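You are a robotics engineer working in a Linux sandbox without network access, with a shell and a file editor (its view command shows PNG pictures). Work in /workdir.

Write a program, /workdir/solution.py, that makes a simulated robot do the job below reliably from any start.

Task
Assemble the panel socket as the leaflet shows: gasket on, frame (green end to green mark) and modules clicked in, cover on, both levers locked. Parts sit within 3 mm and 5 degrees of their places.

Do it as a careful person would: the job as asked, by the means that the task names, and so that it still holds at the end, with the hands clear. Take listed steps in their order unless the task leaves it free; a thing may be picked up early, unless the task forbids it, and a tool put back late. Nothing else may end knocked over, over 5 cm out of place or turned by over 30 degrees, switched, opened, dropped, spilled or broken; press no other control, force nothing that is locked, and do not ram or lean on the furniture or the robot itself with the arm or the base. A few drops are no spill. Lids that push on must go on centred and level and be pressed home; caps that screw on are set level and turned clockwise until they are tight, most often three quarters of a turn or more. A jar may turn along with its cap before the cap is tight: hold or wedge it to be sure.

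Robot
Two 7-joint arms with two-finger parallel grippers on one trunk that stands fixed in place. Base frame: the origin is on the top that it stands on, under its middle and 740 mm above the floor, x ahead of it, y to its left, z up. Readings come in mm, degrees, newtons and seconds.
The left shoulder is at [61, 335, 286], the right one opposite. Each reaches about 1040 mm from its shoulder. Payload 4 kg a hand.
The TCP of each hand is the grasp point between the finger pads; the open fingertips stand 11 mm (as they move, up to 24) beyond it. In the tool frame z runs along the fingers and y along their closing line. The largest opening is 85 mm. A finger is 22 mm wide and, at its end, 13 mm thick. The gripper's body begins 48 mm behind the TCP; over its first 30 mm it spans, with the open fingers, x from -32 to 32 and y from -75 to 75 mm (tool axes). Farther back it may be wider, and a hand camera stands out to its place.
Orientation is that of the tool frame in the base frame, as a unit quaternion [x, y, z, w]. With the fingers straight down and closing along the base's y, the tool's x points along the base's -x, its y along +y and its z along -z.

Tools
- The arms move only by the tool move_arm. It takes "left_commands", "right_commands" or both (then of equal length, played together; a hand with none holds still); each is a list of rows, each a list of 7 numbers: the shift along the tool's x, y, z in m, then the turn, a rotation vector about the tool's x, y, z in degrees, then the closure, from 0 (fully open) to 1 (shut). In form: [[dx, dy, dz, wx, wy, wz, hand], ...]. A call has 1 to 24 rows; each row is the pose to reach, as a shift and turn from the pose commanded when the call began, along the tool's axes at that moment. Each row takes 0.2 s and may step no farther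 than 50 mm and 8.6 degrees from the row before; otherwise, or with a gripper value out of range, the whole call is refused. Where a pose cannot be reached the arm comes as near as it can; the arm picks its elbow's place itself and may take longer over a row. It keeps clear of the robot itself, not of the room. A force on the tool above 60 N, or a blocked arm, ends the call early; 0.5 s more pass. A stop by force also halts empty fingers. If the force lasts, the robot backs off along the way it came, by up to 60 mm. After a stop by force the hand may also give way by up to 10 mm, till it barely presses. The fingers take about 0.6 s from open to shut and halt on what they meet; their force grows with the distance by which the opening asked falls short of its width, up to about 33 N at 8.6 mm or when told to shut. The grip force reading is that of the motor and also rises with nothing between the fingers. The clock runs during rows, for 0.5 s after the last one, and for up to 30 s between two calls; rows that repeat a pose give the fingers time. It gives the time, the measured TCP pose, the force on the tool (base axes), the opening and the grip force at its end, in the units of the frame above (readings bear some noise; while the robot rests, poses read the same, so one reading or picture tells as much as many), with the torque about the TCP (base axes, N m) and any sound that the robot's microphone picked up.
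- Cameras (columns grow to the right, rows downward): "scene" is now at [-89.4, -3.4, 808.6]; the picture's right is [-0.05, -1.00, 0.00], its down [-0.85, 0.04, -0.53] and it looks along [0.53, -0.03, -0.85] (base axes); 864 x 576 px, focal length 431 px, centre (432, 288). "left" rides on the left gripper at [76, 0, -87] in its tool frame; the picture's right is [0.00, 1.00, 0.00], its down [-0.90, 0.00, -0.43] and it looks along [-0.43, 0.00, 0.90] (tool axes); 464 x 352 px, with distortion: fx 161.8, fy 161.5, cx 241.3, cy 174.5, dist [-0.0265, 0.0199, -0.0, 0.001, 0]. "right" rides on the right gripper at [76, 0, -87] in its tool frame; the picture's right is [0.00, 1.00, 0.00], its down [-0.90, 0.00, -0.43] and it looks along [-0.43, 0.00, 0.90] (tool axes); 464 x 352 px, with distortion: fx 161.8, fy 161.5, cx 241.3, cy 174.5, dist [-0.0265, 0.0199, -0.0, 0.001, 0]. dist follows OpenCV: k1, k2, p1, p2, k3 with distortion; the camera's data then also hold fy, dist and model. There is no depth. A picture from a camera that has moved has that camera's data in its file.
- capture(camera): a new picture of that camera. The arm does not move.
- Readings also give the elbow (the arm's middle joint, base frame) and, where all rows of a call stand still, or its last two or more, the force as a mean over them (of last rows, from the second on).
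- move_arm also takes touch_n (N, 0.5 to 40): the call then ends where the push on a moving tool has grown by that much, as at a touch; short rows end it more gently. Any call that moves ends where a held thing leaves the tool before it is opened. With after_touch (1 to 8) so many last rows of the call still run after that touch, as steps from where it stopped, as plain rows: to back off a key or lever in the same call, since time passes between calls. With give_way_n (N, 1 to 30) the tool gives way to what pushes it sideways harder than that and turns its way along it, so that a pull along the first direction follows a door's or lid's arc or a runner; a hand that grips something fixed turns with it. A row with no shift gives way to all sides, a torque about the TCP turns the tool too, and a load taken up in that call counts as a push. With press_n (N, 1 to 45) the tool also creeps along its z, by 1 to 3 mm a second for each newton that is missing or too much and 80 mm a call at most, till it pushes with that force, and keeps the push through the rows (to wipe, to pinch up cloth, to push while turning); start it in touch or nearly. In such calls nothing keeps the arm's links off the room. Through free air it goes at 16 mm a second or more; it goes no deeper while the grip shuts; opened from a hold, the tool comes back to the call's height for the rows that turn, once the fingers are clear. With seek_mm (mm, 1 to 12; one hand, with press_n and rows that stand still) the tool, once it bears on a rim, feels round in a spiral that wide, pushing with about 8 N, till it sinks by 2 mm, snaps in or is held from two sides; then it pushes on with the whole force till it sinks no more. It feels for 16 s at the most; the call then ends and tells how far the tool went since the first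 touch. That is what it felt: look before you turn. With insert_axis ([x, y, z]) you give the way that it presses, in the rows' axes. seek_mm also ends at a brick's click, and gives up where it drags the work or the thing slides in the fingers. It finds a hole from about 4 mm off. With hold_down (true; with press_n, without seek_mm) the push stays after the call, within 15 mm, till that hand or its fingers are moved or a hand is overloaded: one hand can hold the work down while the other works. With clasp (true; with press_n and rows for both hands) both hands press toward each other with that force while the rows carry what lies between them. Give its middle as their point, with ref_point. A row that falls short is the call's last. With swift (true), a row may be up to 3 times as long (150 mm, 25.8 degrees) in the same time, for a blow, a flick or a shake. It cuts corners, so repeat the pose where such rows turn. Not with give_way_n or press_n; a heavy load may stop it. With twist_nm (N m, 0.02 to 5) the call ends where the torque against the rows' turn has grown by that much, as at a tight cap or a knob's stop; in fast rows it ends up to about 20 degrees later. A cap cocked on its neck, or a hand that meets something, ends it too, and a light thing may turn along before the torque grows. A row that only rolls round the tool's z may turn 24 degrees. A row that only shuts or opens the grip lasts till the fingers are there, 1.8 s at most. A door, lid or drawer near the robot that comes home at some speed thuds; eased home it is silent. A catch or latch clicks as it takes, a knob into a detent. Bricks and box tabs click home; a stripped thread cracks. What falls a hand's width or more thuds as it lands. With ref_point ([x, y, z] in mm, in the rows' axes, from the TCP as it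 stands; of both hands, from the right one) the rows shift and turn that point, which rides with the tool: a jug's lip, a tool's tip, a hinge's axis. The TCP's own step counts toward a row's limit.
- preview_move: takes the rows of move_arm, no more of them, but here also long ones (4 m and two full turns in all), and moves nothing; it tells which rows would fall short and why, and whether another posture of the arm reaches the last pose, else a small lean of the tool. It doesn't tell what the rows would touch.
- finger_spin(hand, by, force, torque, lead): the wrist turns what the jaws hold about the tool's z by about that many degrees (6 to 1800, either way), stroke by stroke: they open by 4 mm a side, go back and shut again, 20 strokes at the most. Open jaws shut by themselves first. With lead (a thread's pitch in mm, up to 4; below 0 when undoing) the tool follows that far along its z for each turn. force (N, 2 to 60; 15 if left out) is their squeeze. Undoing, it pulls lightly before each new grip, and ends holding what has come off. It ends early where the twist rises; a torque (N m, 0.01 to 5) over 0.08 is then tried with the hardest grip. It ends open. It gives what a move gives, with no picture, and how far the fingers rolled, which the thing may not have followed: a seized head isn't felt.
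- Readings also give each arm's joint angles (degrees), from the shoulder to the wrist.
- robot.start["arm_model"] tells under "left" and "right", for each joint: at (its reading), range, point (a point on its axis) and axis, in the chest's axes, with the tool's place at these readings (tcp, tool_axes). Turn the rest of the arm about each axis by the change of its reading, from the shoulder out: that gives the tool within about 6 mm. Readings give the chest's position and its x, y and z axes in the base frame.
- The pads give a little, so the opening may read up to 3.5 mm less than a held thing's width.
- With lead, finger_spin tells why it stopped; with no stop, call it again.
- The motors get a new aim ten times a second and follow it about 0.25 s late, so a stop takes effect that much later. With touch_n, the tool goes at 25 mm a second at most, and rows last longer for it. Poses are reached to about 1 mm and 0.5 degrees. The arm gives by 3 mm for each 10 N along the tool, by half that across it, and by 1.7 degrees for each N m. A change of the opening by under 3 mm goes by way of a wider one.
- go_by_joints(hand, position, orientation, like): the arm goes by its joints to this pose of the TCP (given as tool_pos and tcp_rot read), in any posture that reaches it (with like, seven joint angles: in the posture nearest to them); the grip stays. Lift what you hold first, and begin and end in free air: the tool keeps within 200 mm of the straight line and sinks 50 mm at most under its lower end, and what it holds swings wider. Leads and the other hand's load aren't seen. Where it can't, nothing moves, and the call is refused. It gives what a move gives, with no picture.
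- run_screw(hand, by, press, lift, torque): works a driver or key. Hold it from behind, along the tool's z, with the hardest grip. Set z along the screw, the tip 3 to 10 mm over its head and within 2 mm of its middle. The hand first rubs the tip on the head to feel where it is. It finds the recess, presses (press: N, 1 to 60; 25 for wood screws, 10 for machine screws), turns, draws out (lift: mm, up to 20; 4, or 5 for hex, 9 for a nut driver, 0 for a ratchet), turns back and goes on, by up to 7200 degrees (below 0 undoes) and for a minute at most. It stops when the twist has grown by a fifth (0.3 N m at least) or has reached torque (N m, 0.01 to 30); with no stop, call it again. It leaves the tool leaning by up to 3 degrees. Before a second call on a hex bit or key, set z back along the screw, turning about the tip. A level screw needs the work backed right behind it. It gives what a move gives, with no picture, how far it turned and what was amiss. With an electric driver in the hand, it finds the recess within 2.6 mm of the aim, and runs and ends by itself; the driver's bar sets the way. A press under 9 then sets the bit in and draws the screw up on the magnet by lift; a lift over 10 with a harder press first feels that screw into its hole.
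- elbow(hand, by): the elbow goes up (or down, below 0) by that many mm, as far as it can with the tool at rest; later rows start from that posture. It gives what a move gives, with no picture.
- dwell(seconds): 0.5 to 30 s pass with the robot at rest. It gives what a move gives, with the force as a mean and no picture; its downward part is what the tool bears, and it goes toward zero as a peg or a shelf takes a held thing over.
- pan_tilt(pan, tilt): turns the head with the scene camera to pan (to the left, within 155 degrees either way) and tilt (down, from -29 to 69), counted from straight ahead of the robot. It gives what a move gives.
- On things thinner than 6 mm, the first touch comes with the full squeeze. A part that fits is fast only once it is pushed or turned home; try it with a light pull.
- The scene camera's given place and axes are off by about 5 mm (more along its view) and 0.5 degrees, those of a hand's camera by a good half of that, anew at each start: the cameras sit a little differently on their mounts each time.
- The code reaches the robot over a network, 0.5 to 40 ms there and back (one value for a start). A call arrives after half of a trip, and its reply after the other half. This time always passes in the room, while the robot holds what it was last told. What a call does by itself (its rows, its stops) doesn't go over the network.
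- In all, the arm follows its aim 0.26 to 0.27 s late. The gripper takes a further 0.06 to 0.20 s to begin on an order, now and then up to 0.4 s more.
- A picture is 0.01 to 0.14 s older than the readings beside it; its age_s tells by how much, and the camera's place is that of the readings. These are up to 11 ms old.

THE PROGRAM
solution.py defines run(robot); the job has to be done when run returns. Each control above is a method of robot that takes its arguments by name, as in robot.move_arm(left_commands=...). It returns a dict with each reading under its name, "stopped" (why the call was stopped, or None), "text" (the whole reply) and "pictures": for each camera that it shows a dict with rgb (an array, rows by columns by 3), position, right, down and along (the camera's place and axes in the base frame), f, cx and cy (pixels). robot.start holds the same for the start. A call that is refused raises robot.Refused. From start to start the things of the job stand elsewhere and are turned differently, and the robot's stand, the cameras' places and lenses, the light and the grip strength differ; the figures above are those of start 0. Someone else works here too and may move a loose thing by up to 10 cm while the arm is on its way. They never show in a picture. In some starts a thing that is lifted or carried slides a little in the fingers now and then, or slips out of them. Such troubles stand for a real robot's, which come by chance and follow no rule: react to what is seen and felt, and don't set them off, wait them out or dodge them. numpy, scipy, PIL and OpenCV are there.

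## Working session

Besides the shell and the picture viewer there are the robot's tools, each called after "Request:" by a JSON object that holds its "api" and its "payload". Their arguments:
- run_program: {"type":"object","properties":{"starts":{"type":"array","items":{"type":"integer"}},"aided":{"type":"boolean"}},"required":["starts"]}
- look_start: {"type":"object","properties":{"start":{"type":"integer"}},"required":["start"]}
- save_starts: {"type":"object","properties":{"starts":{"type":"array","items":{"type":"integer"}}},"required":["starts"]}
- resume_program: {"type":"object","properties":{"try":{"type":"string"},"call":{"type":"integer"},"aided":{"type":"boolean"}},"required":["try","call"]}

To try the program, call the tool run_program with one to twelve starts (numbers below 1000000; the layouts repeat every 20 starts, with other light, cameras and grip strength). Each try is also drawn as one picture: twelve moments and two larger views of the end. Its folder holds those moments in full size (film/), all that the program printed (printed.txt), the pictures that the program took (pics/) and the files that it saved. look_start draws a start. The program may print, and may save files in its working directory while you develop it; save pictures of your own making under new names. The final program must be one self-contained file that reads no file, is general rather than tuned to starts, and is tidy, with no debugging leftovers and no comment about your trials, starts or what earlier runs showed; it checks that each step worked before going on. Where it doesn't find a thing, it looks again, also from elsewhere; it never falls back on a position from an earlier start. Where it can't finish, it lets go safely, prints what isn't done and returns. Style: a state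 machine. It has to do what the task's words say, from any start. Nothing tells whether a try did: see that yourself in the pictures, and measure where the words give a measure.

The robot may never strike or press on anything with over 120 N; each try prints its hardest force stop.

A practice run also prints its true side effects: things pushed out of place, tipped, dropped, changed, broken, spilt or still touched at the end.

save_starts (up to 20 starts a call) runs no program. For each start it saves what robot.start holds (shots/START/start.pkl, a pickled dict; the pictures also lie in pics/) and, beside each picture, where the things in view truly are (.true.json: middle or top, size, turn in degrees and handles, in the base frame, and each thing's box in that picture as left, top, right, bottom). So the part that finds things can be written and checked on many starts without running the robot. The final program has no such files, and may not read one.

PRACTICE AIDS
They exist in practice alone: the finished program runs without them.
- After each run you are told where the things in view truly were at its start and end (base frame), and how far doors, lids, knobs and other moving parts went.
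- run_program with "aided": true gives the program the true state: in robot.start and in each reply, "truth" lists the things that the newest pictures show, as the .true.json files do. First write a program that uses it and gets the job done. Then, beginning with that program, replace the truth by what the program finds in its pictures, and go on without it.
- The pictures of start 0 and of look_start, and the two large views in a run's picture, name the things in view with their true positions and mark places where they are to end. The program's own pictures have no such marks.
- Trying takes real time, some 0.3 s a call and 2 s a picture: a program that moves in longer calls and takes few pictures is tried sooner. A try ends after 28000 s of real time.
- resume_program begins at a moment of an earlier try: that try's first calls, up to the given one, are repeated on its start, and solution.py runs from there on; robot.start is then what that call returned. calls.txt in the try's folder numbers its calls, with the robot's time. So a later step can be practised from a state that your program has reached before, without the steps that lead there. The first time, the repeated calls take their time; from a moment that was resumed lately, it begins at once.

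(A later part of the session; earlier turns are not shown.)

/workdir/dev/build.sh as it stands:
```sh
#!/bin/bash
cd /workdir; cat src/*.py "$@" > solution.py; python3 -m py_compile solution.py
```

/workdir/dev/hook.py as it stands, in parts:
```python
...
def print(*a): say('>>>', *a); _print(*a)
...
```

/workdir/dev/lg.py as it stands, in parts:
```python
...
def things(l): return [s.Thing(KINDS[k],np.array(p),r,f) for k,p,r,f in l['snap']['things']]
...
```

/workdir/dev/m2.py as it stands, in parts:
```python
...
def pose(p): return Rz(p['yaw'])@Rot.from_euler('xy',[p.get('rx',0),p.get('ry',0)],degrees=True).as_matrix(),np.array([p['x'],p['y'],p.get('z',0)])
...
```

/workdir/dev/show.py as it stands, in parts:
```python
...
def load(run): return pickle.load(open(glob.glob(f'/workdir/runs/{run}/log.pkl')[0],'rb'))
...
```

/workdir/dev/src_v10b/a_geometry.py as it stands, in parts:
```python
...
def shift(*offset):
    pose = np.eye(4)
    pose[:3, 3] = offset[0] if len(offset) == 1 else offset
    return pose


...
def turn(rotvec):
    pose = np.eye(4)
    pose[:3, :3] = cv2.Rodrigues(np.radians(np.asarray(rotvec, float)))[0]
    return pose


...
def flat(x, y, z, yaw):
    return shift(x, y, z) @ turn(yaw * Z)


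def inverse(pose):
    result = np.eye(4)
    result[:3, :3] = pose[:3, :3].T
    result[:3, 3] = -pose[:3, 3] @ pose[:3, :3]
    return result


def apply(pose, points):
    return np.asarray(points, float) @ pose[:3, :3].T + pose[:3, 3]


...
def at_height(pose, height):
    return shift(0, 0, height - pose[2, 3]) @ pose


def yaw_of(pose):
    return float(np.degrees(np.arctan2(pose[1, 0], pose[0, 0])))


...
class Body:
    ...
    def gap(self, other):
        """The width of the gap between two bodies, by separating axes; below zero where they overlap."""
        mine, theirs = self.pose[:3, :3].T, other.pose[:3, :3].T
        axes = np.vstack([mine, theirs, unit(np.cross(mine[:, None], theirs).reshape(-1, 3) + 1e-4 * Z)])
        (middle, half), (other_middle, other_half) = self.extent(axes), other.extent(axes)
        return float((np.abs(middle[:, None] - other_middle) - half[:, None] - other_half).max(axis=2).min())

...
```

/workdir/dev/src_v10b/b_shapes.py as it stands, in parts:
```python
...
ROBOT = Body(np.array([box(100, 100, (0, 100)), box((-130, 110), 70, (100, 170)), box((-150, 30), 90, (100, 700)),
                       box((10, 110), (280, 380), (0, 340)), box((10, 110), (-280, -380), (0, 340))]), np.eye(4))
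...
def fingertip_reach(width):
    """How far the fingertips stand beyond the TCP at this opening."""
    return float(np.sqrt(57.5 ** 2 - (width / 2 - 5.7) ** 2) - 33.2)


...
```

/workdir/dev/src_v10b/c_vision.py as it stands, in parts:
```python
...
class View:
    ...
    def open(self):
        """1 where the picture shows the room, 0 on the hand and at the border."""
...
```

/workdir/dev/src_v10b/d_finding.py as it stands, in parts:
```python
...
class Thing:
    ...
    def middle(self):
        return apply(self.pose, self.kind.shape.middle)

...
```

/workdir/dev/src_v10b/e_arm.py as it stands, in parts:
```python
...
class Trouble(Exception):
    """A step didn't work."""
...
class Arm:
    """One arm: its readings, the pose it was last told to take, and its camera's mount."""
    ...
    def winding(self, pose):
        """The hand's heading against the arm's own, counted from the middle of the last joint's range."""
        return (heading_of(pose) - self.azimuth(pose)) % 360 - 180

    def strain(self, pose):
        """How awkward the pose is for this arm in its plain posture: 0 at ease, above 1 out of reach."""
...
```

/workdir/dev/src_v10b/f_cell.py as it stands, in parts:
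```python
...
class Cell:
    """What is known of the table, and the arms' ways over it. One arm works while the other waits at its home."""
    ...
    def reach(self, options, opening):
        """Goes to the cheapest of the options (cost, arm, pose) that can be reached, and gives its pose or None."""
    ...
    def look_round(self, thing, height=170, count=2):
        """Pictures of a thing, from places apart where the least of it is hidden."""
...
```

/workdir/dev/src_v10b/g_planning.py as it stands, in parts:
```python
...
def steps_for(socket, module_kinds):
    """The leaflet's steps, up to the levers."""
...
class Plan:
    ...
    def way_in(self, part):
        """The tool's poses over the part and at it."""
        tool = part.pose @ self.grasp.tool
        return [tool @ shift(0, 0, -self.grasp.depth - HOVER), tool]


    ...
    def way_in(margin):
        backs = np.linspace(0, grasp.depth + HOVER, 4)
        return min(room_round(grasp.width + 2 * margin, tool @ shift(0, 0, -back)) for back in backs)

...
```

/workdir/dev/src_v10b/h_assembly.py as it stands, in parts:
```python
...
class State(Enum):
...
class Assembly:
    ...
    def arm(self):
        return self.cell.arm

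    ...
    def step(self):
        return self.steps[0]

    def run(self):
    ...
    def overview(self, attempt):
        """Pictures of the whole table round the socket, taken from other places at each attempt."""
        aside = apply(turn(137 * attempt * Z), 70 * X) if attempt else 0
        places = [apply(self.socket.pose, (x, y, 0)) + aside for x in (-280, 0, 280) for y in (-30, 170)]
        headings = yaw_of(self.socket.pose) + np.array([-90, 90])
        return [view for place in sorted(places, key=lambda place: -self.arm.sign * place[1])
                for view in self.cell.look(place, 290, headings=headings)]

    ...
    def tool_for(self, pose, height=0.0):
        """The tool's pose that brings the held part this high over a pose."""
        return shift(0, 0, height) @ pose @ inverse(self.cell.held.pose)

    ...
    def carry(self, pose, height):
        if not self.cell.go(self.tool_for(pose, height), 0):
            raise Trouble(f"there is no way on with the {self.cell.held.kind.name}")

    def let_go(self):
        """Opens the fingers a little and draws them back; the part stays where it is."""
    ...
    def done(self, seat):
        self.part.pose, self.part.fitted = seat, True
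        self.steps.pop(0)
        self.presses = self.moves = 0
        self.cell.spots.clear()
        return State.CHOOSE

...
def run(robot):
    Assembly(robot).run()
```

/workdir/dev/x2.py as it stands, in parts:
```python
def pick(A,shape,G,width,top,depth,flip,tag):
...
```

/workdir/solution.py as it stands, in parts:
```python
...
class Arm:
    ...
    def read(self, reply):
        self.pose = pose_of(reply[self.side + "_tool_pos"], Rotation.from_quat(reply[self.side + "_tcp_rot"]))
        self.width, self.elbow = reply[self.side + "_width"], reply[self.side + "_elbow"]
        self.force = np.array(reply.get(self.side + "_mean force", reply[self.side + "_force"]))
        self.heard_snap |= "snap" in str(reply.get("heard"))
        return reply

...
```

Request:
{"api": "run_program", "payload": {"starts": [91,92,93,94,95,96,97,98], "aided": false}}

```text
start 91: the program ran to its end; ended at 671 s after 434 calls; force stops 0; side effects: none; picture: runs/039_start91/film.png
truly, at the start (base frame, mm): gasket middle [272.0, 256.0, 17.0], turned 145.0 degrees; socket cover middle [303.0, -8.0, 21.0], turned 81.0 degrees; module frame middle [455.0, 168.0, 18.0], turned -122.0 degrees; orange power module middle [401.0, -108.0, 17.0], turned -23.0 degrees; white signal module middle [585.0, 1.0, 17.0], turned 11.0 degrees; blue air module middle [466.0, -131.0, 17.0], turned 32.0 degrees; white signal module middle [663.0, -56.0, 17.0], turned -31.0 degrees; purple data module middle [502.0, -97.0, 17.0], turned 103.0 degrees; yellow brake module middle [514.0, -313.0, 17.0], turned 86.0 degrees; right locking lever middle [408.0, 87.0, 52.0], turned to 45.0 degrees (shut 0.0, open 45.0); left locking lever middle [511.0, -17.0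, 52.0], turned to 45.0 degrees (shut 0.0, open 45.0); leaflet middle [285.0, -305.0, 133.0], turned 133.0 degrees; ribbed parts board middle [223.0, 186.0, 7.0], turned 145.0 degrees; module stand middle [605.0, -152.0, 6.0], turned 135.0 degrees
truly, at the end (base frame, mm): gasket middle [460.0, 36.0, 65.0], turned 135.0 degrees; socket cover middle [460.0, 36.0, 88.0], turned 135.0 degrees; module frame middle [459.0, 36.0, 75.0], turned 135.0 degrees; orange power module middle [491.0, 4.0, 84.0], turned -46.0 degrees; white signal module middle [453.0, 42.0, 84.0], turned 135.0 degrees; blue air module middle [466.0, 29.0, 84.0], turned 135.0 degrees; purple data module middle [441.0, 54.0, 84.0], turned 135.0 degrees; yellow brake module middle [429.0, 67.0, 84.0], turned 134.0 degrees; connector hood middle [494.0, -719.0, 28.0], turned 140.0 degrees
truly, parts that move: right locking lever turns from 0 (shut) to 45 (open) degrees: 45 at the start, -0 to 45 on the way, -0 at the end; left locking lever turns from 0 (shut) to 45 (open) degrees: 45 at the start, -0 to 45 on the way, 0 at the end
The socket is assembled.
troubles 0 moves 0 cpu138 424 MB

start 92: the program ran to its end; ended at 702 s after 459 calls; force stops 0; side effects: none; picture: runs/039_start92/film.png
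truly, at the start (base frame, mm): gasket middle [720.0, 114.0, 17.0], turned 39.0 degrees; socket cover middle [640.0, 339.0, 23.0], turned 15.0 degrees; module frame middle [668.0, 181.0, 25.0], turned 39.0 degrees; orange power module middle [259.0, -25.0, 17.0], turned -64.0 degrees; white signal module middle [466.0, 189.0, 17.0], turned 128.0 degrees; blue air module middle [396.0, -225.0, 17.0], turned -148.0 degrees; white signal module middle [231.0, -87.0, 17.0], turned -164.0 degrees; purple data module middle [416.0, -32.0, 17.0], turned -126.0 degrees; yellow brake module middle [489.0, 111.0, 17.0], turned 177.0 degrees; left locking lever middle [478.0, -17.0, 52.0], turned to 45.0 degrees (shut 0.0, open 45.0); module stand middle [343.0, -110.0, 6.0], turned 45.0 degrees; leaflet middle [319.0, 321.0, 133.0], turned 50.0 degrees; right locking lever middle [582.0, 87.0, 52.0], turned to 45.0 degrees (shut 0.0, open 45.0); ribbed parts board middle [667.0, 180.0, 7.0], turned 39.0 degrees
truly, at the end (base frame, mm): gasket middle [530.0, 35.0, 65.0], turned 45.0 degrees; socket cover middle [531.0, 35.0, 88.0], turned 45.0 degrees
truly, parts that move: left locking lever turns from 0 (shut) to 45 (open) degrees: 45 at the start, -0 to 45 on the way, 0 at the end; right locking lever turns from 0 (shut) to 45 (open) degrees: 45 at the start, -0 to 45 on the way, -0 at the end
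The socket is assembled.
troubles 0 moves 0 cpu136 393 MB

start 93: the program ran to its end; ended at 685 s after 451 calls; force stops 0; side effects: none; picture: runs/039_start93/film.png
truly, at the start (base frame, mm): gasket middle [388.0, 202.0, 17.0], turned 127.0 degrees; socket cover middle [439.0, -69.0, 28.0], turned -75.0 degrees; module frame middle [257.0, 169.0, 21.0], turned -142.0 degrees; orange power module middle [524.0, -197.0, 17.0], turned -45.0 degrees; white signal module middle [424.0, 60.0, 17.0], turned -80.0 degrees; blue air module middle [657.0, -13.0, 17.0], turned -147.0 degrees; white signal module middle [743.0, -335.0, 17.0], turned 31.0 degrees; purple data module middle [584.0, -150.0, 17.0], turned -167.0 degrees; yellow brake module middle [622.0, -355.0, 17.0], turned -33.0 degrees; leaflet middle [338.0, -293.0, 133.0], turned 143.0 degrees; right locking lever middle [478.0, 16.0, 52.0], turned to 44.2 degrees (shut 0.0, open 45.0); left locking lever middle [582.0, -87.0, 52.0], turned to 45.0 degrees (shut 0.0, open 45.0); ribbed parts board middle [320.0, 151.0, 7.0], turned 127.0 degrees; module stand middle [675.0, -223.0, 6.0], turned 135.0 degrees
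truly, at the end (base frame, mm): gasket middle [531.0, -35.0, 65.0], turned -45.0 degrees; socket cover middle [530.0, -35.0, 88.0], turned -45.0 degrees; module frame middle [529.0, -34.0, 75.0], turned 135.0 degrees; orange power module middle [561.0, -66.0, 84.0], turned -45.0 degrees; blue air module middle [537.0, -42.0, 84.0], turned 135.0 degrees; white signal module middle [524.0, -29.0, 84.0], turned -45.0 degrees; purple data module middle [512.0, -17.0, 84.0], turned -45.0 degrees; yellow brake module middle [499.0, -4.0, 84.0], turned -45.0 degrees
truly, parts that move: right locking lever turns from 0 (shut) to 45 (open) degrees: 44.2 at the start, -0 to 44.4 on the way, -0 at the end; left locking lever turns from 0 (shut) to 45 (open) degrees: 45 at the start, -0 to 45 on the way, -0 at the end
The socket is assembled.
troubles 0 moves 0 cpu140 394 MB

start 94: the program ran to its end; ended at 766 s after 492 calls; force stops 0; side effects: none; picture: runs/039_start94/film.png
truly, at the start (base frame, mm): gasket middle [376.0, 149.0, 17.0], turned 139.0 degrees; socket cover middle [249.0, 78.0, 33.0], turned -82.0 degrees; module frame middle [433.0, -51.0, 18.0], turned -66.0 degrees; orange power module middle [358.0, -123.0, 17.0], turned -144.0 degrees; white signal module middle [496.0, -190.0, 17.0], turned 140.0 degrees; blue air module middle [519.0, -238.0, 17.0], turned -172.0 degrees; white signal module middle [522.0, -139.0, 17.0], turned 104.0 degrees; purple data module middle [603.0, -108.0, 17.0], turned -80.0 degrees; yellow brake module middle [578.0, -159.0, 17.0], turned -143.0 degrees; right locking lever middle [478.0, 16.0, 52.0], turned to 45.0 degrees (shut 0.0, open 45.0); ribbed parts board middle [320.0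, 85.0, 7.0], turned 139.0 degrees; left locking lever middle [582.0, -87.0, 52.0], turned to 45.0 degrees (shut 0.0, open 45.0); leaflet middle [219.0, -209.0, 133.0], turned 130.0 degrees; module stand middle [675.0, -223.0, 6.0], turned 135.0 degrees
truly, at the end (base frame, mm): gasket middle [530.0, -35.0, 65.0], turned 135.0 degrees; socket cover middle [530.0, -35.0, 88.0], turned 135.0 degrees; module frame middle [529.0, -34.0, 75.0], turned 135.0 degrees; orange power module middle [561.0, -67.0, 84.0], turned -45.0 degrees; white signal module middle [549.0, -54.0, 84.0], turned 135.0 degrees; blue air module middle [537.0, -42.0, 84.0], turned 135.0 degrees; white signal module middle [524.0, -29.0, 84.0], turned 136.0 degrees; purple data module middle [512.0, -17.0, 84.0], turned 135.0 degrees; yellow brake module middle [499.0, -4.0, 84.0], turned -45.0 degrees
truly, parts that move: right locking lever turns from 0 (shut) to 45 (open) degrees: 45 at the start, -0 to 45 on the way, -0 at the end; left locking lever turns from 0 (shut) to 45 (open) degrees: 45 at the start, -0 to 45 on the way, -0 at the end
The socket is assembled.
troubles 0 moves 0 cpu156 397 MB

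start 95: the simulator could not run this start; take another

start 96: the program ran to its end; ended at 749 s after 494 calls; force stops 0; side effects: none; picture: runs/039_start96/film.png
truly, at the start (base frame, mm): gasket middle [381.0, 133.0, 17.0], turned 133.0 degrees; socket cover middle [453.0, -60.0, 27.0], turned 126.0 degrees; module frame middle [282.0, 119.0, 22.0], turned -23.0 degrees; orange power module middle [446.0, -225.0, 17.0], turned 30.0 degrees; white signal module middle [550.0, -154.0, 17.0], turned -52.0 degrees; blue air module middle [761.0, -299.0, 17.0], turned -96.0 degrees; white signal module middle [546.0, 100.0, 17.0], turned 54.0 degrees; purple data module middle [412.0, -190.0, 17.0], turned -70.0 degrees; yellow brake module middle [705.0, -112.0, 17.0], turned 7.0 degrees; leaflet middle [305.0, -314.0, 133.0], turned 135.0 degrees; right locking lever middle [478.0, 16.0, 52.0], turned to 45.0 degrees (shut 0.0, open 45.0); left locking lever middle [582.0, -87.0, 52.0], turned to 45.0 degrees (shut 0.0, open 45.0); ribbed parts board middle [319.0, 75.0, 7.0], turned 133.0 degrees; module stand middle [675.0, -223.0, 6.0], turned 135.0 degrees
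truly, at the end (base frame, mm): gasket middle [531.0, -36.0, 65.0], turned 135.0 degrees; socket cover middle [531.0, -35.0, 88.0], turned 135.0 degrees; module frame middle [529.0, -34.0, 75.0], turned 135.0 degrees; orange power module middle [561.0, -66.0, 84.0], turned -45.0 degrees; white signal module middle [524.0, -29.0, 84.0], turned -45.0 degrees; blue air module middle [537.0, -42.0, 84.0], turned -45.0 degrees; white signal module middle [549.0, -54.0, 84.0], turned -45.0 degrees; purple data module middle [512.0, -17.0, 84.0], turned -45.0 degrees
truly, parts that move: right locking lever turns from 0 (shut) to 45 (open) degrees: 45 at the start, -0 to 45 on the way, -0 at the end; left locking lever turns from 0 (shut) to 45 (open) degrees: 45 at the start, -0 to 45 on the way, 0 at the end
The socket is assembled.
troubles 0 moves 0 cpu142 393 MB

start 97: the simulator could not run this start; take another

start 98: the program ran to its end; ended at 662 s after 427 calls; force stops 0; side effects: none; picture: runs/039_start98/film.png
truly, at the start (base frame, mm): gasket middle [278.0, 213.0, 17.0], turned 141.0 degrees; socket cover middle [298.0, -6.0, 21.0], turned 14.0 degrees; module frame middle [172.0, 115.0, 22.0], turned -121.0 degrees; orange power module middle [361.0, -74.0, 17.0], turned 114.0 degrees; white signal module middle [753.0, -202.0, 17.0], turned 118.0 degrees; blue air module middle [361.0, -129.0, 17.0], turned 128.0 degrees; white signal module middle [461.0, -76.0, 17.0], turned 133.0 degrees; purple data module middle [517.0, -78.0, 17.0], turned -148.0 degrees; yellow brake module middle [553.0, -22.0, 17.0], turned 40.0 degrees; right locking lever middle [408.0, 87.0, 52.0], turned to 45.0 degrees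 (shut 0.0, open 45.0); leaflet middle [227.0, -240.0, 133.0], turned 132.0 degrees; left locking lever middle [511.0, -17.0, 52.0], turned to 45.0 degrees (shut 0.0, open 45.0); module stand middle [605.0, -152.0, 6.0], turned 135.0 degrees; ribbed parts board middle [224.0, 147.0, 7.0], turned 141.0 degrees
truly, at the end (base frame, mm): gasket middle [460.0, 35.0, 65.0], turned 135.0 degrees; socket cover middle [460.0, 35.0, 88.0], turned 135.0 degrees; module frame middle [459.0, 36.0, 75.0], turned 135.0 degrees; orange power module middle [491.0, 4.0, 84.0], turned 135.0 degrees; white signal module middle [453.0, 42.0, 84.0], turned 135.0 degrees; blue air module middle [466.0, 29.0, 84.0], turned 135.0 degrees; white signal module middle [478.0, 17.0, 84.0], turned 135.0 degrees; purple data module middle [441.0, 54.0, 84.0], turned -45.0 degrees; yellow brake module middle [429.0, 66.0, 84.0], turned -45.0 degrees; connector hood middle [494.0, -719.0, 28.0], turned 140.0 degrees
truly, parts that move: right locking lever turns from 0 (shut) to 45 (open) degrees: 45 at the start, -0 to 45 on the way, -0 at the end; left locking lever turns from 0 (shut) to 45 (open) degrees: 45 at the start, -0 to 45 on the way, -0 at the end
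The socket is assembled.
troubles 0 moves 0 cpu145 426 MB
```

```bash
cd /workdir; head -c 1500 dev/mc.py; echo; echo ----; cat dev/t3.py | head -60; for f in runs/039*/dev.txt; do echo $f $(grep -c "pressed CHOOSE True" $f) $(grep -c snap $f) $(grep -c SET_DOWN $f) $(grep -c "seek to" $f); done
```

```text
"""random landing spots: is there a way on?"""
from lg import *
import glob
rng=np.random.default_rng(int(sys.argv[1])); N=int(sys.argv[2])
files=sorted(glob.glob('/workdir/runs/02[578]*/snaps.pkl'))
K={k.colour[0]:k for k in s.MODULE_KINDS}; cases=[]
def trial(st,d,pose,kindi):
    c=cell_from(dict(snap=d),st); c.leaflet=c.things[1]; sock=c.things[0]
    step=s.steps_for(sock.pose,[K[x] for x in 'owbwpy'])[9-d['left']]; part=c.things[kindi]; part.pose=pose
    if part.kind is s.GASKET_KIND: part.pose=max(s.turned_over(part,180),key=lambda w:w[2,2])
    for n in range(6):
        if s.fitting_plans(part,step,c): return n
        P=s.moving_plans(part,c,sock)
        if not P: return -1-n
        part.pose=P[0].goal; c.spots.append(part.middle)
    return 9
if __name__=='__main__':
  for it in range(N):
    f=files[rng.integers(len(files))]; st=int(f.split('start')[1].split('/')[0]); S=[d for d in pickle.load(open(f,'rb')) if d['left']]
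    d=S[rng.integers(len(S))]; T=things(dict(snap=d)); sock=T[0]
    step=s.steps_for(sock.pose,[K[x] for x in 'owbwpy'])[9-d['left']]
    P=[i for i,t in enumerate(T) if t.kind is step.kind and not t.fitted]
    if not P: continue
    part=T[P[0]]; O=[s.ROBOT]+[t.body for t in T if t is not part]; sh=part.kind.shape; u=rng.random()
    for _ in range(200):
        p=(1-u)*part.middle+u*sock.middle+rng.normal(0,45,3)
        rv=[0*s.X,180*s.X,90*s.X,-90*s.X,90*s.Y,-90*s.Y][rng.integers(2 if part.kind is s.GASKET_KIND else 6 if part.kind.is_modu
----
import sys,time; sys.path.insert(0,'dev')
from show import *
np.set_printoptions(suppress=True,precision=1,linewidth=200)
KN={'gasket':s.GASKET_KIND,'socket cover':s.COVER_KIND,'module frame':s.FRAME_KIND,'module stand':s.STAND_KIND,'ribbed parts board':s.BOARD_KIND}
def kind_of(n): return KN.get(n) or {k.colour:k for k in s.MODULE_KINDS}.get(n.split()[0] if n.endswith('module') else '')
def err(th,T):
    c=[t for t in T if kind_of(t['name']) is th.kind]
    if not c: return 'n/a'
    t=min(c,key=lambda t:np.linalg.norm(th.middle-t['centre']))
    d=th.middle-t['centre']
    if np.linalg.norm(d)>25: return f'FALSE{th.middle.round(0)}'
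    tl=s.tilt_of(th.pose); tl=min(tl,180-tl)
    return f"d{np.linalg.norm(d[:2]):.1f},z{d[2]:.0f},y{(s.yaw_of(th.pose)-t['yaw']+90)%180-90:.0f},t{tl-t['tilt']:.0f}"
def leaflet(T):
    lf=[t for t in T if t['name']=='leaflet'][0]
    return s.flat(*lf['centre'][:2],0,lf['yaw'])@s.shift(0,-95,4.3)@s.turn(60*s.X)
RB=s.Body(np.array([s.box(100,100,(0,100)),s.box((-130,110),70,(100,170)),s.box((-150,30),90,(100,700)),s.box((10,110),(280,380),(0,340)),s.box((10,110),(-280,-380),(0,340))]),np.eye(4))
if __name__=='__main__':
  names=sys.argv[1].split(',')
  for st in (list(map(int,sys.argv[2].split(','))) if len(sys.argv)>2 else dataset()):
    L,S,T=loadset(st)
    V=[l['view'] for l in L if l['tag']=='survey']
    O=[RB,s.Body(s.SOCKET.solids,S),s.Body(s.LEAFLET.solids,leaflet(T))]
    for k in [*list(KN.values())[::-1],*s.MODULE_KINDS]:
        t0=time.time(); F=s.find(k,V,O,s.apply(S,[0,60,0]),480,8 if k.colour=='white' else 4)
        O+=[f.body for f in F[:2 if k.colour=='white' else 1] if f.rating>.3]
        if any(n in k.name for n in names): print(st,k.name,f'{time.time()-t0:.1f}s',' | '.join(f'{f.rating:.2f} {err(f,T)}' for f in F[:3 if k.colour=='white' else 2]))
runs/039_start91/dev.txt 6 7 0 6
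runs/039_start92/dev.txt 6 7 0 1
runs/039_start93/dev.txt 6 7 0 0
runs/039_start94/dev.txt 6 7 1 2
runs/039_start96/dev.txt 6 7 0 2
runs/039_start98/dev.txt 6 7 0 1
```

```bash
cd /workdir/dev; bash build.sh; export OMP_NUM_THREADS=1; cat > lay.py <<'EOF'
from lg import *
import glob
LAY={}
for f in sorted(glob.glob('/workdir/runs/0[23]*/snaps.pkl')):
    if f.split('/')[-2][:3] in ('021','036'): continue
    S=pickle.load(open(f,'rb')); st=int(f.split('start')[1].split('/')[0])
    if S and S[0]['left']==9 and len(S[0]['things'])==13: LAY[st%20]=S[0]
if __name__=='__main__':
    for k in sorted(LAY):
        T=things(dict(snap=LAY[k])); S=T[0].pose; r=lambda t:s.apply(s.inverse(S),t.middle).round().astype(int)
        print(k,S[:2,3].round(),round(s.yaw_of(S)),' '.join(f'{t.kind.name[:2]}{r(t)[0]},{r(t)[1]}' for t in T[1:]))
EOF
python3 lay.py
```

```text
0 [460. -35.] 45 le28,420 bo254,16 st-235,30 fr83,150 co242,60 ga290,-61 or-86,111 ye-340,87 bl-99,201 pu-106,-80 wh-200,-80 wh96,34
1 [530.  36.] 45 le82,415 bo253,77 st-236,30 fr253,83 co252,168 ga253,-2 or-152,204 ye153,-79 bl-263,174 pu-252,243 wh72,80 wh0,178
2 [460.  36.] 135 le-88,404 bo272,81 st-235,30 fr191,-107 co330,154 ga283,-3 or-158,-111 ye-281,-106 bl-162,128 pu-76,-92 wh46,78 wh-9,93
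3 [460.  35.] 135 le-44,371 bo257,17 st-235,30 fr-42,100 co380,89 ga234,-65 or-128,110 ye-237,149 bl-60,-102 pu-153,163 wh-15,-96 wh-101,-49
4 [389.  35.] 135 le-120,350 bo232,102 st-235,30 fr199,-116 co316,137 ga237,11 or-11,-74 ye-312,129 bl-45,141 pu-117,70 wh-63,82 wh-252,-102
5 [530. -35.] 135 le-56,407 bo259,51 st-235,30 fr67,162 co320,64 ga257,-34 or-128,35 ye-151,221 bl-125,118 pu-83,-109 wh-229,165 wh-131,-14
6 [460.  35.] 135 le-75,404 bo212,70 st-235,30 fr15,140 co154,156 ga204,-15 or-361,24 ye-94,89 bl47,-84 pu-36,-108 wh-164,-76 wh-330,128
7 [530. -35.] 135 le-3,417 bo231,25 st-197,32 fr245,4 co66,103 ga210,-59 or-382,43 ye-181,151 bl-165,26 pu10,221 wh-45,117 wh-9,-77
8 [530. -35.] 135 le40,403 bo188,9 st-235,30 fr98,39 co231,121 ga162,-72 or-358,-23 ye-131,-59 bl-54,121 pu22,166 wh-32,74 wh-37,-96
10 [459. -35.] 45 le99,367 bo268,24 st-232,44 fr361,65 co133,44 ga300,-55 or-29,133 ye-348,-31 bl-184,250 pu-148,-25 wh-122,113 wh67,-110
11 [460.  36.] 135 le-114,420 bo274,61 st-236,30 fr97,-92 co80,142 ga288,-23 or-60,143 ye-285,208 bl-122,113 pu-124,64 wh-208,-79 wh-113,-64
12 [530.  36.] 45 le47,405 bo199,5 st-236,31 fr197,5 co292,137 ga189,-79 or-236,149 ye24,83 bl-279,-90 pu-128,34 wh-299,125 wh62,154
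13 [530. -35.] 135 le-53,370 bo281,17 st-235,30 fr336,48 co41,88 ga269,-67 or-110,119 ye-291,161 bl-73,-106 pu-119,43 wh143,8 wh-362,62
14 [530. -35.] 135 le103,401 bo233,63 st-235,30 fr58,79 co279,118 ga239,-22 or60,184 ye-121,53 bl-135,151 pu-103,0 wh-85,133 wh-67,79
15 [530. -35.] 135 le48,415 bo267,82 st-254,61 fr347,139 co204,155 ga280,-2 or-304,-84 ye-82,122 bl-164,42 pu-119,-15 wh-129,98 wh91,85
16 [531. -35.] 135 le-41,413 bo228,71 st-235,30 fr286,67 co38,72 ga225,-14 or-74,194 ye-177,-70 bl-349,24 pu-26,193 wh86,-107 wh-98,69
17 [531. -35.] 135 le75,415 bo282,45 st-235,30 fr333,39 co103,105 ga284,-39 or-258,237 ye-15,145 bl-348,61 pu-183,179 wh-8,-88 wh-85,-96
18 [460.  36.] 135 le-28,412 bo245,88 st-236,30 fr260,146 co85,143 ga253,3 or-8,147 ye-107,-25 bl-48,185 pu-122,39 wh-81,77 wh-375,-40
19 [459. 177.] 45 le134,419 bo260,54 st-235,30 fr261,54 co292,138 ga217,-19 or-84,136 ye105,-42 bl-99,10 pu-153,-66 wh-349,22 wh-76,189
```

```bash
cd /workdir/dev; export OMP_NUM_THREADS=1; cat > mc2.py <<'EOF'
"""recombined layouts, planning only"""
from lay import *
import collections, traceback
from multiprocessing import Pool
START=pickle.load(open('/workdir/shots/0/start.pkl','rb'))
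K={k.colour[0]:k for k in s.MODULE_KINDS}
class G: notes=[]; job=None; state=''; worst=0
def move(self,*w,opening=None,**o):
    self.opening=self.opening if opening is None else opening
    if w: self.aim=self.pose=w[-1]
    self.width=self.opening if not G.job.cell.held else G.job.plan.grasp.width
    return True
def can_follow(self,path,then=()):
    m=max(self.strain(p) for p in [*path,*then]); G.worst=max(G.worst,m if m<1.6 else 0); return m<1.6
s.Arm.move=move; s.Arm.travel=lambda a,p,o: move(a,*p,opening=o); s.Arm.can_follow=can_follow
s.Arm.rest=lambda a:None; s.Arm.settle=lambda a,t,*x: move(a,t); s.Arm.unfold=lambda a: move(a,a.home)
class V:
    def __init__(v,a): v.camera=a.pose@a.mount
    def ignore(v,p): pass
s.Arm.picture=lambda a: V(a)
_look=s.Cell.look
def look(c,*a,**k):
    r=_look(c,*a,**k)
    if not r: G.notes.append('nolook:'+G.state+(G.job.part.kind.name[:2] if G.state in('look','check') else ''))
    return r
s.Cell.look=look
class Job(s.Assembly):
    def unfold(j):
        c=j.cell
        for a in c.arms: a.unfold()
        T=j.T; j.socket=T[0]; p=T[0].middle*[1,1,0]
        G.state='locate'; c.look(p,410,(-70,)); c.look(p,410,(70,))
        G.state='leaflet'
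        for x in (-170,170): c.look(s.apply(T[1].pose,(x,0,0))*[1,1,0],410)
        c.things,c.leaflet,c.floor=T[:2],T[1],s.TALLEST_PART
        for a in c.arms: a.ridge=s.apply(T[1].pose,s.LEAFLET_RIDGE)
        for a in sorted(c.arms,key=lambda a:a is not c.arm):
            G.state='cal'+a.side[0]
            h=sorted(s.yaw_of(T[0].pose)+np.arange(0,360,90),key=lambda h:abs(a.winding(s.flat(*T[0].middle,h)@s.DOWN)))
            for ch,side in ((1,-55),(0,-45),(0,45),(2,55)): c.look(T[0].pose[:3,3]+50*s.Z,150,(side,),[h[ch]],[a])
        G.state='survey'; j.overview(0)
        c.things=list(T); c.floor=0; j.steps=s.steps_for(T[0].pose,[K[x] for x in 'owbwpy'])
        return s.State.CHOOSE
    def look(j):
        G.state='look'
        if not j.cell.look_round(j.part): raise s.Trouble('no look at '+j.part.kind.name)
        return s.State.APPROACH
    def grasp(j):
        c,a,p,q=j.cell,j.arm,j.part,j.plan; tool=q.way_in(p)[-1]; c.tried.append(tool); c.things.remove(p)
        c.held=s.Thing(p.kind,s.inverse(q.grasp.tool)); a.move(s.shift(q.pick.slide+52*s.Z)@tool,opening=0)
        if j.after_grasp is s.State.SET_DOWN: G.notes.append('move:'+p.kind.name[:2])
        return j.after_grasp
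    def inspect(j): pass
    def insert(j):
        st=j.step; seat=s.shift(0,0,-st.release)@j.plan.goal; j.carry(seat,st.clear); j.arm.move(j.tool_for(seat,st.release)); j.let_go()
        return s.State.PRESS if st.top else s.State.CHECK
    def set_down(j):
        j.carry(j.plan.goal,s.OVER_SPOT); j.arm.move(j.tool_for(j.plan.goal)); j.let_go(); j.cell.spots.append(j.part.middle)
        return s.State.LOOK if j.part.kind is j.step.kind else s.State.CHOOSE
    def press(j):
        c,st=j.cell,j.step; level=st.seat[2,3]+st.top+s.fingertip_reach(0)
        if c.reach([(0,a,s.at_height(st.seat,level+st.entry+9)@s.turn(y*s.Z)@s.DOWN) for a in c.arms for y in range(0,360,90)],0) is None: raise s.Trouble('no press')
        return j.done(st.seat) if st.kind.is_module else s.State.CHECK
    def check(j):
        G.state='check'; j.part.pose=j.step.seat
        if not j.cell.look_round(j.part,150): raise s.Trouble('no check')
        return j.done(j.step.seat)
s.lever_reach=lambda e,v:0
def one(case):
    k,(x,y,head)=case; T=things(dict(snap=LAY[k])); M=s.inverse(s.flat(x,y,0,head))@s.inverse(T[0].pose)
    for t in T: t.pose=M@t.pose
    if min(s.ROBOT.gap(t.body) for t in T)<25: return None
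    if max(min(np.hypot(t.middle[0]-61,t.middle[1]-sg*335) for sg in(1,-1)) for t in T[4:])>760: return None
    G.notes=[]; G.worst=0; out=[]; s.print=lambda *a: out.append(a[0])
    j=G.job=Job(types.SimpleNamespace(start=START,Refused=KeyError)); j.T=T; t0=time.time()
    try: j.run()
    except Exception: out.append(traceback.format_exc()[-200:])
    cnt=lambda L:' '.join(f'{a}x{n}' if n>1 else a for a,n in collections.Counter(L).items())
    return f"{'ok' if out[-1].startswith('The') else '!!'} {k} {x},{y} {time.time()-t0:.0f}s w{G.worst:.1f} {cnt(G.notes)} | {cnt(out[:-1])}"
if __name__=='__main__':
    rng=np.random.default_rng(int(sys.argv[1]))
    stands=[(sg*x,y,-90-45*sg) for sg in(1,-1) for x,y in((250,300),(300,350),(400,350),(450,200),(350,300),(400,250),(450,300),(350,400))]
    stands+=[(550,50,180),(-550,50,0),(0,-400,90),(300,-350,135),(-300,-350,45)]
    cases=[(k,st) for k in LAY for st in stands]; rng.shuffle(cases:=np.array(cases,dtype=object))
    with Pool(2) as p:
        for r in p.imap_unordered(one,[tuple(c) for c in cases[:int(sys.argv[2])]]):
            if r: print(r,flush=True)
EOF
timeout 560 python3 mc2.py 0 110 2>&1 | cut -c1-230
```

```text
ok 3 0,-400 32s w1.0 move:whx2 | 
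!! 10 -300,-350 33s w1.0 nolook:leaflet | approach: there is no way to take the framex11
ok 19 -450,300 21s w1.0  | 
ok 3 300,-350 29s w1.0 move:whx2 | 
ok 11 -300,-350 14s w1.0  | 
ok 16 0,-400 14s w1.0  | 
ok 5 0,-400 13s w1.0  | 
ok 19 300,-350 19s w1.0  | 
ok 18 300,-350 16s w1.0 nolook:leaflet | 
ok 7 300,-350 14s w1.0 nolook:leaflet | 
ok 2 300,-350 15s w1.0 nolook:leaflet | 
ok 0 0,-400 16s w1.0  | 
ok 8 -300,-350 20s w1.0 nolook:leaflet move:co | 
ok 1 -350,400 14s w0.9  | 
ok 15 300,-350 29s w1.0 move:blx2 | 
ok 15 0,-400 26s w1.0 move:blx2 | 
```

```bash
cd /workdir; bash dev/build.sh; wc -l solution.py; awk 'length>120' solution.py | head; diff -r src dev/src_v10b && echo same; grep -n "open(\|pickle\|truth\|imwrite\|\.save(" solution.py; python3 -c "import ast;ast.parse(open('solution.py').read());print('ok')"; ls runs | tail -3
```

```text
2139 solution.py
same
420:    def open(self):
ok
039_start94
039_start96
039_start98
```

Request:
{"api": "run_program", "payload": {"starts": [111,112,113,114,115,116,117]}}

```text
start 111: the program ran to its end; ended at 674 s after 459 calls; force stops 0; side effects: none; picture: runs/040_start111/film.png
truly, at the start (base frame, mm): gasket middle [272.0, 256.0, 17.0], turned 145.0 degrees; socket cover middle [303.0, -8.0, 21.0], turned 81.0 degrees; module frame middle [455.0, 168.0, 18.0], turned -122.0 degrees; orange power module middle [401.0, -108.0, 17.0], turned -23.0 degrees; white signal module middle [585.0, 1.0, 17.0], turned 11.0 degrees; blue air module middle [466.0, -131.0, 17.0], turned 32.0 degrees; white signal module middle [663.0, -56.0, 17.0], turned -31.0 degrees; purple data module middle [502.0, -97.0, 17.0], turned 103.0 degrees; yellow brake module middle [514.0, -313.0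, 17.0], turned 86.0 degrees; leaflet middle [285.0, -306.0, 133.0], turned 133.0 degrees; left locking lever middle [511.0, -17.0, 52.0], turned to 45.0 degrees (shut 0.0, open 45.0); right locking lever middle [408.0, 87.0, 52.0], turned to 45.0 degrees (shut 0.0, open 45.0); module stand middle [605.0, -152.0, 6.0], turned 135.0 degrees; ribbed parts board middle [223.0, 186.0, 7.0], turned 145.0 degrees
truly, at the end (base frame, mm): gasket middle [460.0, 36.0, 65.0], turned 135.0 degrees; socket cover middle [460.0, 36.0, 88.0], turned 135.0 degrees; module frame middle [459.0, 36.0, 75.0], turned 135.0 degrees; orange power module middle [491.0, 4.0, 84.0], turned -45.0 degrees; white signal module middle [453.0, 42.0, 84.0], turned 135.0 degrees; blue air module middle [466.0, 29.0, 84.0], turned 135.0 degrees; purple data module middle [441.0, 54.0, 84.0], turned 136.0 degrees; yellow brake module middle [429.0, 67.0, 84.0], turned 135.0 degrees; connector hood middle [494.0, -719.0, 28.0], turned 140.0 degrees
truly, parts that move: left locking lever turns from 0 (shut) to 45 (open) degrees: 45 at the start, -0 to 45 on the way, 0.1 at the end; right locking lever turns from 0 (shut) to 45 (open) degrees: 45 at the start, 0 to 45 on the way, 0.2 at the end
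The socket is assembled.

start 112: the program ran to its end; ended at 831 s after 554 calls; force stops 0; side effects: none; picture: runs/040_start112/film.png
truly, at the start (base frame, mm): gasket middle [720.0, 114.0, 17.0], turned 39.0 degrees; socket cover middle [640.0, 339.0, 23.0], turned 15.0 degrees; module frame middle [668.0, 181.0, 25.0], turned 39.0 degrees; orange power module middle [259.0, -25.0, 17.0], turned -64.0 degrees; white signal module middle [466.0, 189.0, 17.0], turned 128.0 degrees; blue air module middle [396.0, -225.0, 17.0], turned -148.0 degrees; white signal module middle [231.0, -87.0, 17.0], turned -164.0 degrees; purple data module middle [416.0, -31.0, 17.0], turned -126.0 degrees; yellow brake module middle [489.0, 111.0, 17.0], turned 177.0 degrees; leaflet middle [319.0, 321.0, 133.0], turned 50.0 degrees; left locking lever middle [478.0, -16.0, 52.0], turned to 45.0 degrees (shut 0.0, open 45.0); module stand middle [343.0, -110.0, 6.0], turned 45.0 degrees; right locking lever middle [582.0, 87.0, 52.0], turned to 45.0 degrees (shut 0.0, open 45.0); ribbed parts board middle [666.0, 180.0, 7.0], turned 39.0 degrees
truly, at the end (base frame, mm): socket cover middle [530.0, 36.0, 88.0], turned 45.0 degrees
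truly, parts that move: left locking lever turns from 0 (shut) to 45 (open) degrees: 45 at the start, -0 to 45 on the way, 0 at the end; right locking lever turns from 0 (shut) to 45 (open) degrees: 45 at the start, -0 to 45 on the way, 0 at the end
The socket is assembled.

start 113: the program ran to its end; ended at 722 s after 466 calls; force stops 0; side effects: none; picture: runs/040_start113/film.png
truly, at the start (base frame, mm): gasket middle [388.0, 202.0, 17.0], turned 127.0 degrees; socket cover middle [439.0, -69.0, 28.0], turned -75.0 degrees; module frame middle [257.0, 169.0, 21.0], turned -142.0 degrees; orange power module middle [524.0, -197.0, 17.0], turned -45.0 degrees; white signal module middle [424.0, 60.0, 17.0], turned -80.0 degrees; blue air module middle [657.0, -13.0, 17.0], turned -147.0 degrees; white signal module middle [743.0, -335.0, 17.0], turned 31.0 degrees; purple data module middle [584.0, -150.0, 17.0], turned -167.0 degrees; yellow brake module middle [622.0, -355.0, 17.0], turned -33.0 degrees; leaflet middle [338.0, -293.0, 133.0], turned 143.0 degrees; right locking lever middle [478.0, 16.0, 52.0], turned to 44.2 degrees (shut 0.0, open 45.0); ribbed parts board middle [320.0, 151.0, 7.0], turned 127.0 degrees; left locking lever middle [582.0, -87.0, 52.0], turned to 45.0 degrees (shut 0.0, open 45.0); module stand middle [675.0, -223.0, 6.0], turned 135.0 degrees
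truly, at the end (base frame, mm): gasket middle [531.0, -35.0, 65.0], turned -45.0 degrees; socket cover middle [530.0, -35.0, 88.0], turned 135.0 degrees; module frame middle [529.0, -34.0, 75.0], turned 135.0 degrees; orange power module middle [561.0, -66.0, 84.0], turned -45.0 degrees; blue air module middle [537.0, -42.0, 84.0], turned 135.0 degrees; white signal module middle [524.0, -29.0, 84.0], turned -45.0 degrees; purple data module middle [512.0, -17.0, 84.0], turned -45.0 degrees; yellow brake module middle [499.0, -4.0, 84.0], turned -45.0 degrees
truly, parts that move: right locking lever turns from 0 (shut) to 45 (open) degrees: 44.2 at the start, -0 to 44.8 on the way, -0 at the end; left locking lever turns from 0 (shut) to 45 (open) degrees: 45 at the start, -0 to 45 on the way, -0 at the end
The socket is assembled.

start 114: the program ran to its end; ended at 730 s after 457 calls; force stops 0; side effects: none; picture: runs/040_start114/film.png
truly, at the start (base frame, mm): gasket middle [376.0, 149.0, 17.0], turned 139.0 degrees; socket cover middle [249.0, 78.0, 33.0], turned -82.0 degrees; module frame middle [433.0, -51.0, 18.0], turned -66.0 degrees; orange power module middle [358.0, -123.0, 17.0], turned -144.0 degrees; white signal module middle [496.0, -190.0, 17.0], turned 140.0 degrees; blue air module middle [519.0, -238.0, 17.0], turned -172.0 degrees; white signal module middle [522.0, -139.0, 17.0], turned 104.0 degrees; purple data module middle [603.0, -108.0, 17.0], turned -80.0 degrees; yellow brake module middle [578.0, -159.0, 17.0], turned -143.0 degrees; right locking lever middle [478.0, 16.0, 52.0], turned to 45.0 degrees (shut 0.0, open 45.0); leaflet middle [219.0, -209.0, 133.0], turned 130.0 degrees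; ribbed parts board middle [320.0, 85.0, 7.0], turned 139.0 degrees; left locking lever middle [582.0, -87.0, 52.0], turned to 45.0 degrees (shut 0.0, open 45.0)
truly, at the end (base frame, mm): gasket middle [530.0, -35.0, 65.0], turned 135.0 degrees; socket cover middle [530.0, -35.0, 88.0], turned 135.0 degrees; module frame middle [529.0, -34.0, 75.0], turned 135.0 degrees; orange power module middle [561.0, -66.0, 84.0], turned 135.0 degrees; white signal module middle [524.0, -29.0, 84.0], turned 135.0 degrees; blue air module middle [537.0, -42.0, 84.0], turned 135.0 degrees; white signal module middle [549.0, -54.0, 84.0], turned 135.0 degrees; purple data module middle [512.0, -17.0, 84.0], turned 135.0 degrees; yellow brake module middle [499.0, -4.0, 84.0], turned -45.0 degrees
truly, parts that move: right locking lever turns from 0 (shut) to 45 (open) degrees: 45 at the start, -0 to 45 on the way, -0 at the end; left locking lever turns from 0 (shut) to 45 (open) degrees: 45 at the start, -0 to 45 on the way, 0 at the end
The socket is assembled.

start 115: the program ran to its end; ended at 903 s after 593 calls; force stops 0; side effects: none; picture: runs/040_start115/film.png
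truly, at the start (base frame, mm): gasket middle [334.0, 163.0, 17.0], turned 143.0 degrees; socket cover middle [276.0, -1.0, 33.0], turned -31.0 degrees; module frame middle [187.0, 110.0, 15.0], turned -108.0 degrees; orange power module middle [805.0, -190.0, 17.0], turned 105.0 degrees; white signal module middle [405.0, -32.0, 17.0], turned 51.0 degrees; blue air module middle [616.0, -181.0, 7.0], turned 97.0 degrees; white signal module middle [552.0, -196.0, 17.0], turned -39.0 degrees; purple data module middle [625.0, -109.0, 17.0], turned -31.0 degrees; yellow brake module middle [502.0, -180.0, 17.0], turned -117.0 degrees; leaflet middle [243.0, -258.0, 133.0], turned 132.0 degrees; right locking lever middle [478.0, 16.0, 52.0], turned to 45.0 degrees (shut 0.0, open 45.0); left locking lever middle [582.0, -87.0, 52.0], turned to 45.0 degrees (shut 0.0, open 45.0); ribbed parts board middle [283.0, 95.0, 7.0], turned 143.0 degrees; module stand middle [667.0, -258.0, 6.0], turned 116.0 degrees
truly, at the end (base frame, mm): gasket middle [531.0, -35.0, 65.0], turned -45.0 degrees; socket cover middle [530.0, -35.0, 88.0], turned -45.0 degrees; module frame middle [529.0, -34.0, 75.0], turned 135.0 degrees; white signal module middle [524.0, -29.0, 84.0], turned 135.0 degrees; blue air module middle [537.0, -42.0, 84.0], turned -45.0 degrees
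truly, parts that move: right locking lever turns from 0 (shut) to 45 (open) degrees: 45 at the start, -0 to 45 on the way, -0 at the end; left locking lever turns from 0 (shut) to 45 (open) degrees: 45 at the start, -0 to 45 on the way, -0 at the end
grasp: the frame isn't under the hand
The socket is assembled.

start 116: the program ran to its end; ended at 750 s after 504 calls; force stops 0; side effects: none; picture: runs/040_start116/film.png
truly, at the start (base frame, mm): gasket middle [381.0, 133.0, 17.0], turned 133.0 degrees; socket cover middle [453.0, -60.0, 27.0], turned 126.0 degrees; module frame middle [282.0, 119.0, 22.0], turned -23.0 degrees; orange power module middle [446.0, -225.0, 17.0], turned 30.0 degrees; white signal module middle [550.0, -154.0, 17.0], turned -52.0 degrees; blue air module middle [761.0, -299.0, 17.0], turned -96.0 degrees; white signal module middle [546.0, 100.0, 17.0], turned 54.0 degrees; purple data module middle [412.0, -190.0, 17.0], turned -70.0 degrees; yellow brake module middle [705.0, -112.0, 17.0], turned 7.0 degrees; leaflet middle [305.0, -314.0, 133.0], turned 135.0 degrees; right locking lever middle [478.0, 16.0, 52.0], turned to 45.0 degrees (shut 0.0, open 45.0); left locking lever middle [582.0, -87.0, 52.0], turned to 45.0 degrees (shut 0.0, open 45.0); ribbed parts board middle [319.0, 75.0, 7.0], turned 133.0 degrees; module stand middle [675.0, -223.0, 6.0], turned 135.0 degrees
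truly, at the end (base frame, mm): gasket middle [531.0, -35.0, 65.0], turned 135.0 degrees; socket cover middle [530.0, -35.0, 88.0], turned 135.0 degrees; module frame middle [529.0, -34.0, 75.0], turned 135.0 degrees; orange power module middle [561.0, -66.0, 84.0], turned 135.0 degrees; white signal module middle [549.0, -54.0, 84.0], turned -45.0 degrees; blue air module middle [537.0, -42.0, 84.0], turned -45.0 degrees; white signal module middle [524.0, -29.0, 84.0], turned -45.0 degrees; purple data module middle [512.0, -17.0, 84.0], turned -45.0 degrees
truly, parts that move: right locking lever turns from 0 (shut) to 45 (open) degrees: 45 at the start, -0 to 45 on the way, -0 at the end; left locking lever turns from 0 (shut) to 45 (open) degrees: 45 at the start, -0 to 45 on the way, -0 at the end
The socket is assembled.

start 117: the program ran to its end; ended at 898 s after 533 calls; force stops 0; side effects: none; picture: runs/040_start117/film.png
truly, at the start (base frame, mm): gasket middle [357.0, 193.0, 17.0], turned 137.0 degrees; socket cover middle [382.0, -37.0, 21.0], turned -110.0 degrees; module frame middle [266.0, 173.0, 23.0], turned 150.0 degrees; orange power module middle [545.0, -386.0, 17.0], turned -66.0 degrees; white signal module middle [658.0, -28.0, 17.0], turned 30.0 degrees; blue air module middle [733.0, -324.0, 17.0], turned 53.0 degrees; white signal module middle [598.0, 21.0, 17.0], turned -24.0 degrees; purple data module middle [534.0, -292.0, 17.0], turned 117.0 degrees; yellow brake module middle [438.0, -148.0, 17.0], turned -176.0 degrees; leaflet middle [222.0, -238.0, 133.0], turned 134.0 degrees; ribbed parts board middle [299.0, 131.0, 7.0], turned 137.0 degrees; right locking lever middle [478.0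, 16.0, 52.0], turned to 45.0 degrees (shut 0.0, open 45.0); left locking lever middle [582.0, -87.0, 52.0], turned to 45.0 degrees (shut 0.0, open 45.0)
truly, at the end (base frame, mm): gasket middle [530.0, -35.0, 65.0], turned -45.0 degrees; socket cover middle [530.0, -35.0, 88.0], turned 135.0 degrees; module frame middle [529.0, -34.0, 75.0], turned 135.0 degrees; orange power module middle [561.0, -66.0, 84.0], turned 134.0 degrees; white signal module middle [549.0, -54.0, 84.0], turned -44.0 degrees; blue air module middle [537.0, -42.0, 84.0], turned 135.0 degrees; white signal module middle [524.0, -29.0, 84.0], turned -45.0 degrees; purple data module middle [512.0, -17.0, 84.0], turned 135.0 degrees; yellow brake module middle [499.0, -4.0, 84.0], turned 135.0 degrees
truly, parts that move: right locking lever turns from 0 (shut) to 45 (open) degrees: 45 at the start, -0 to 45 on the way, -0 at the end; left locking lever turns from 0 (shut) to 45 (open) degrees: 45 at the start, -0 to 45 on the way, -0 at the end
grasp: the frame has left the fingers
recover: the frame has been dropped
grasp: the yellow module has left the fingers
recover: the yellow module has been dropped
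The socket is assembled.
```

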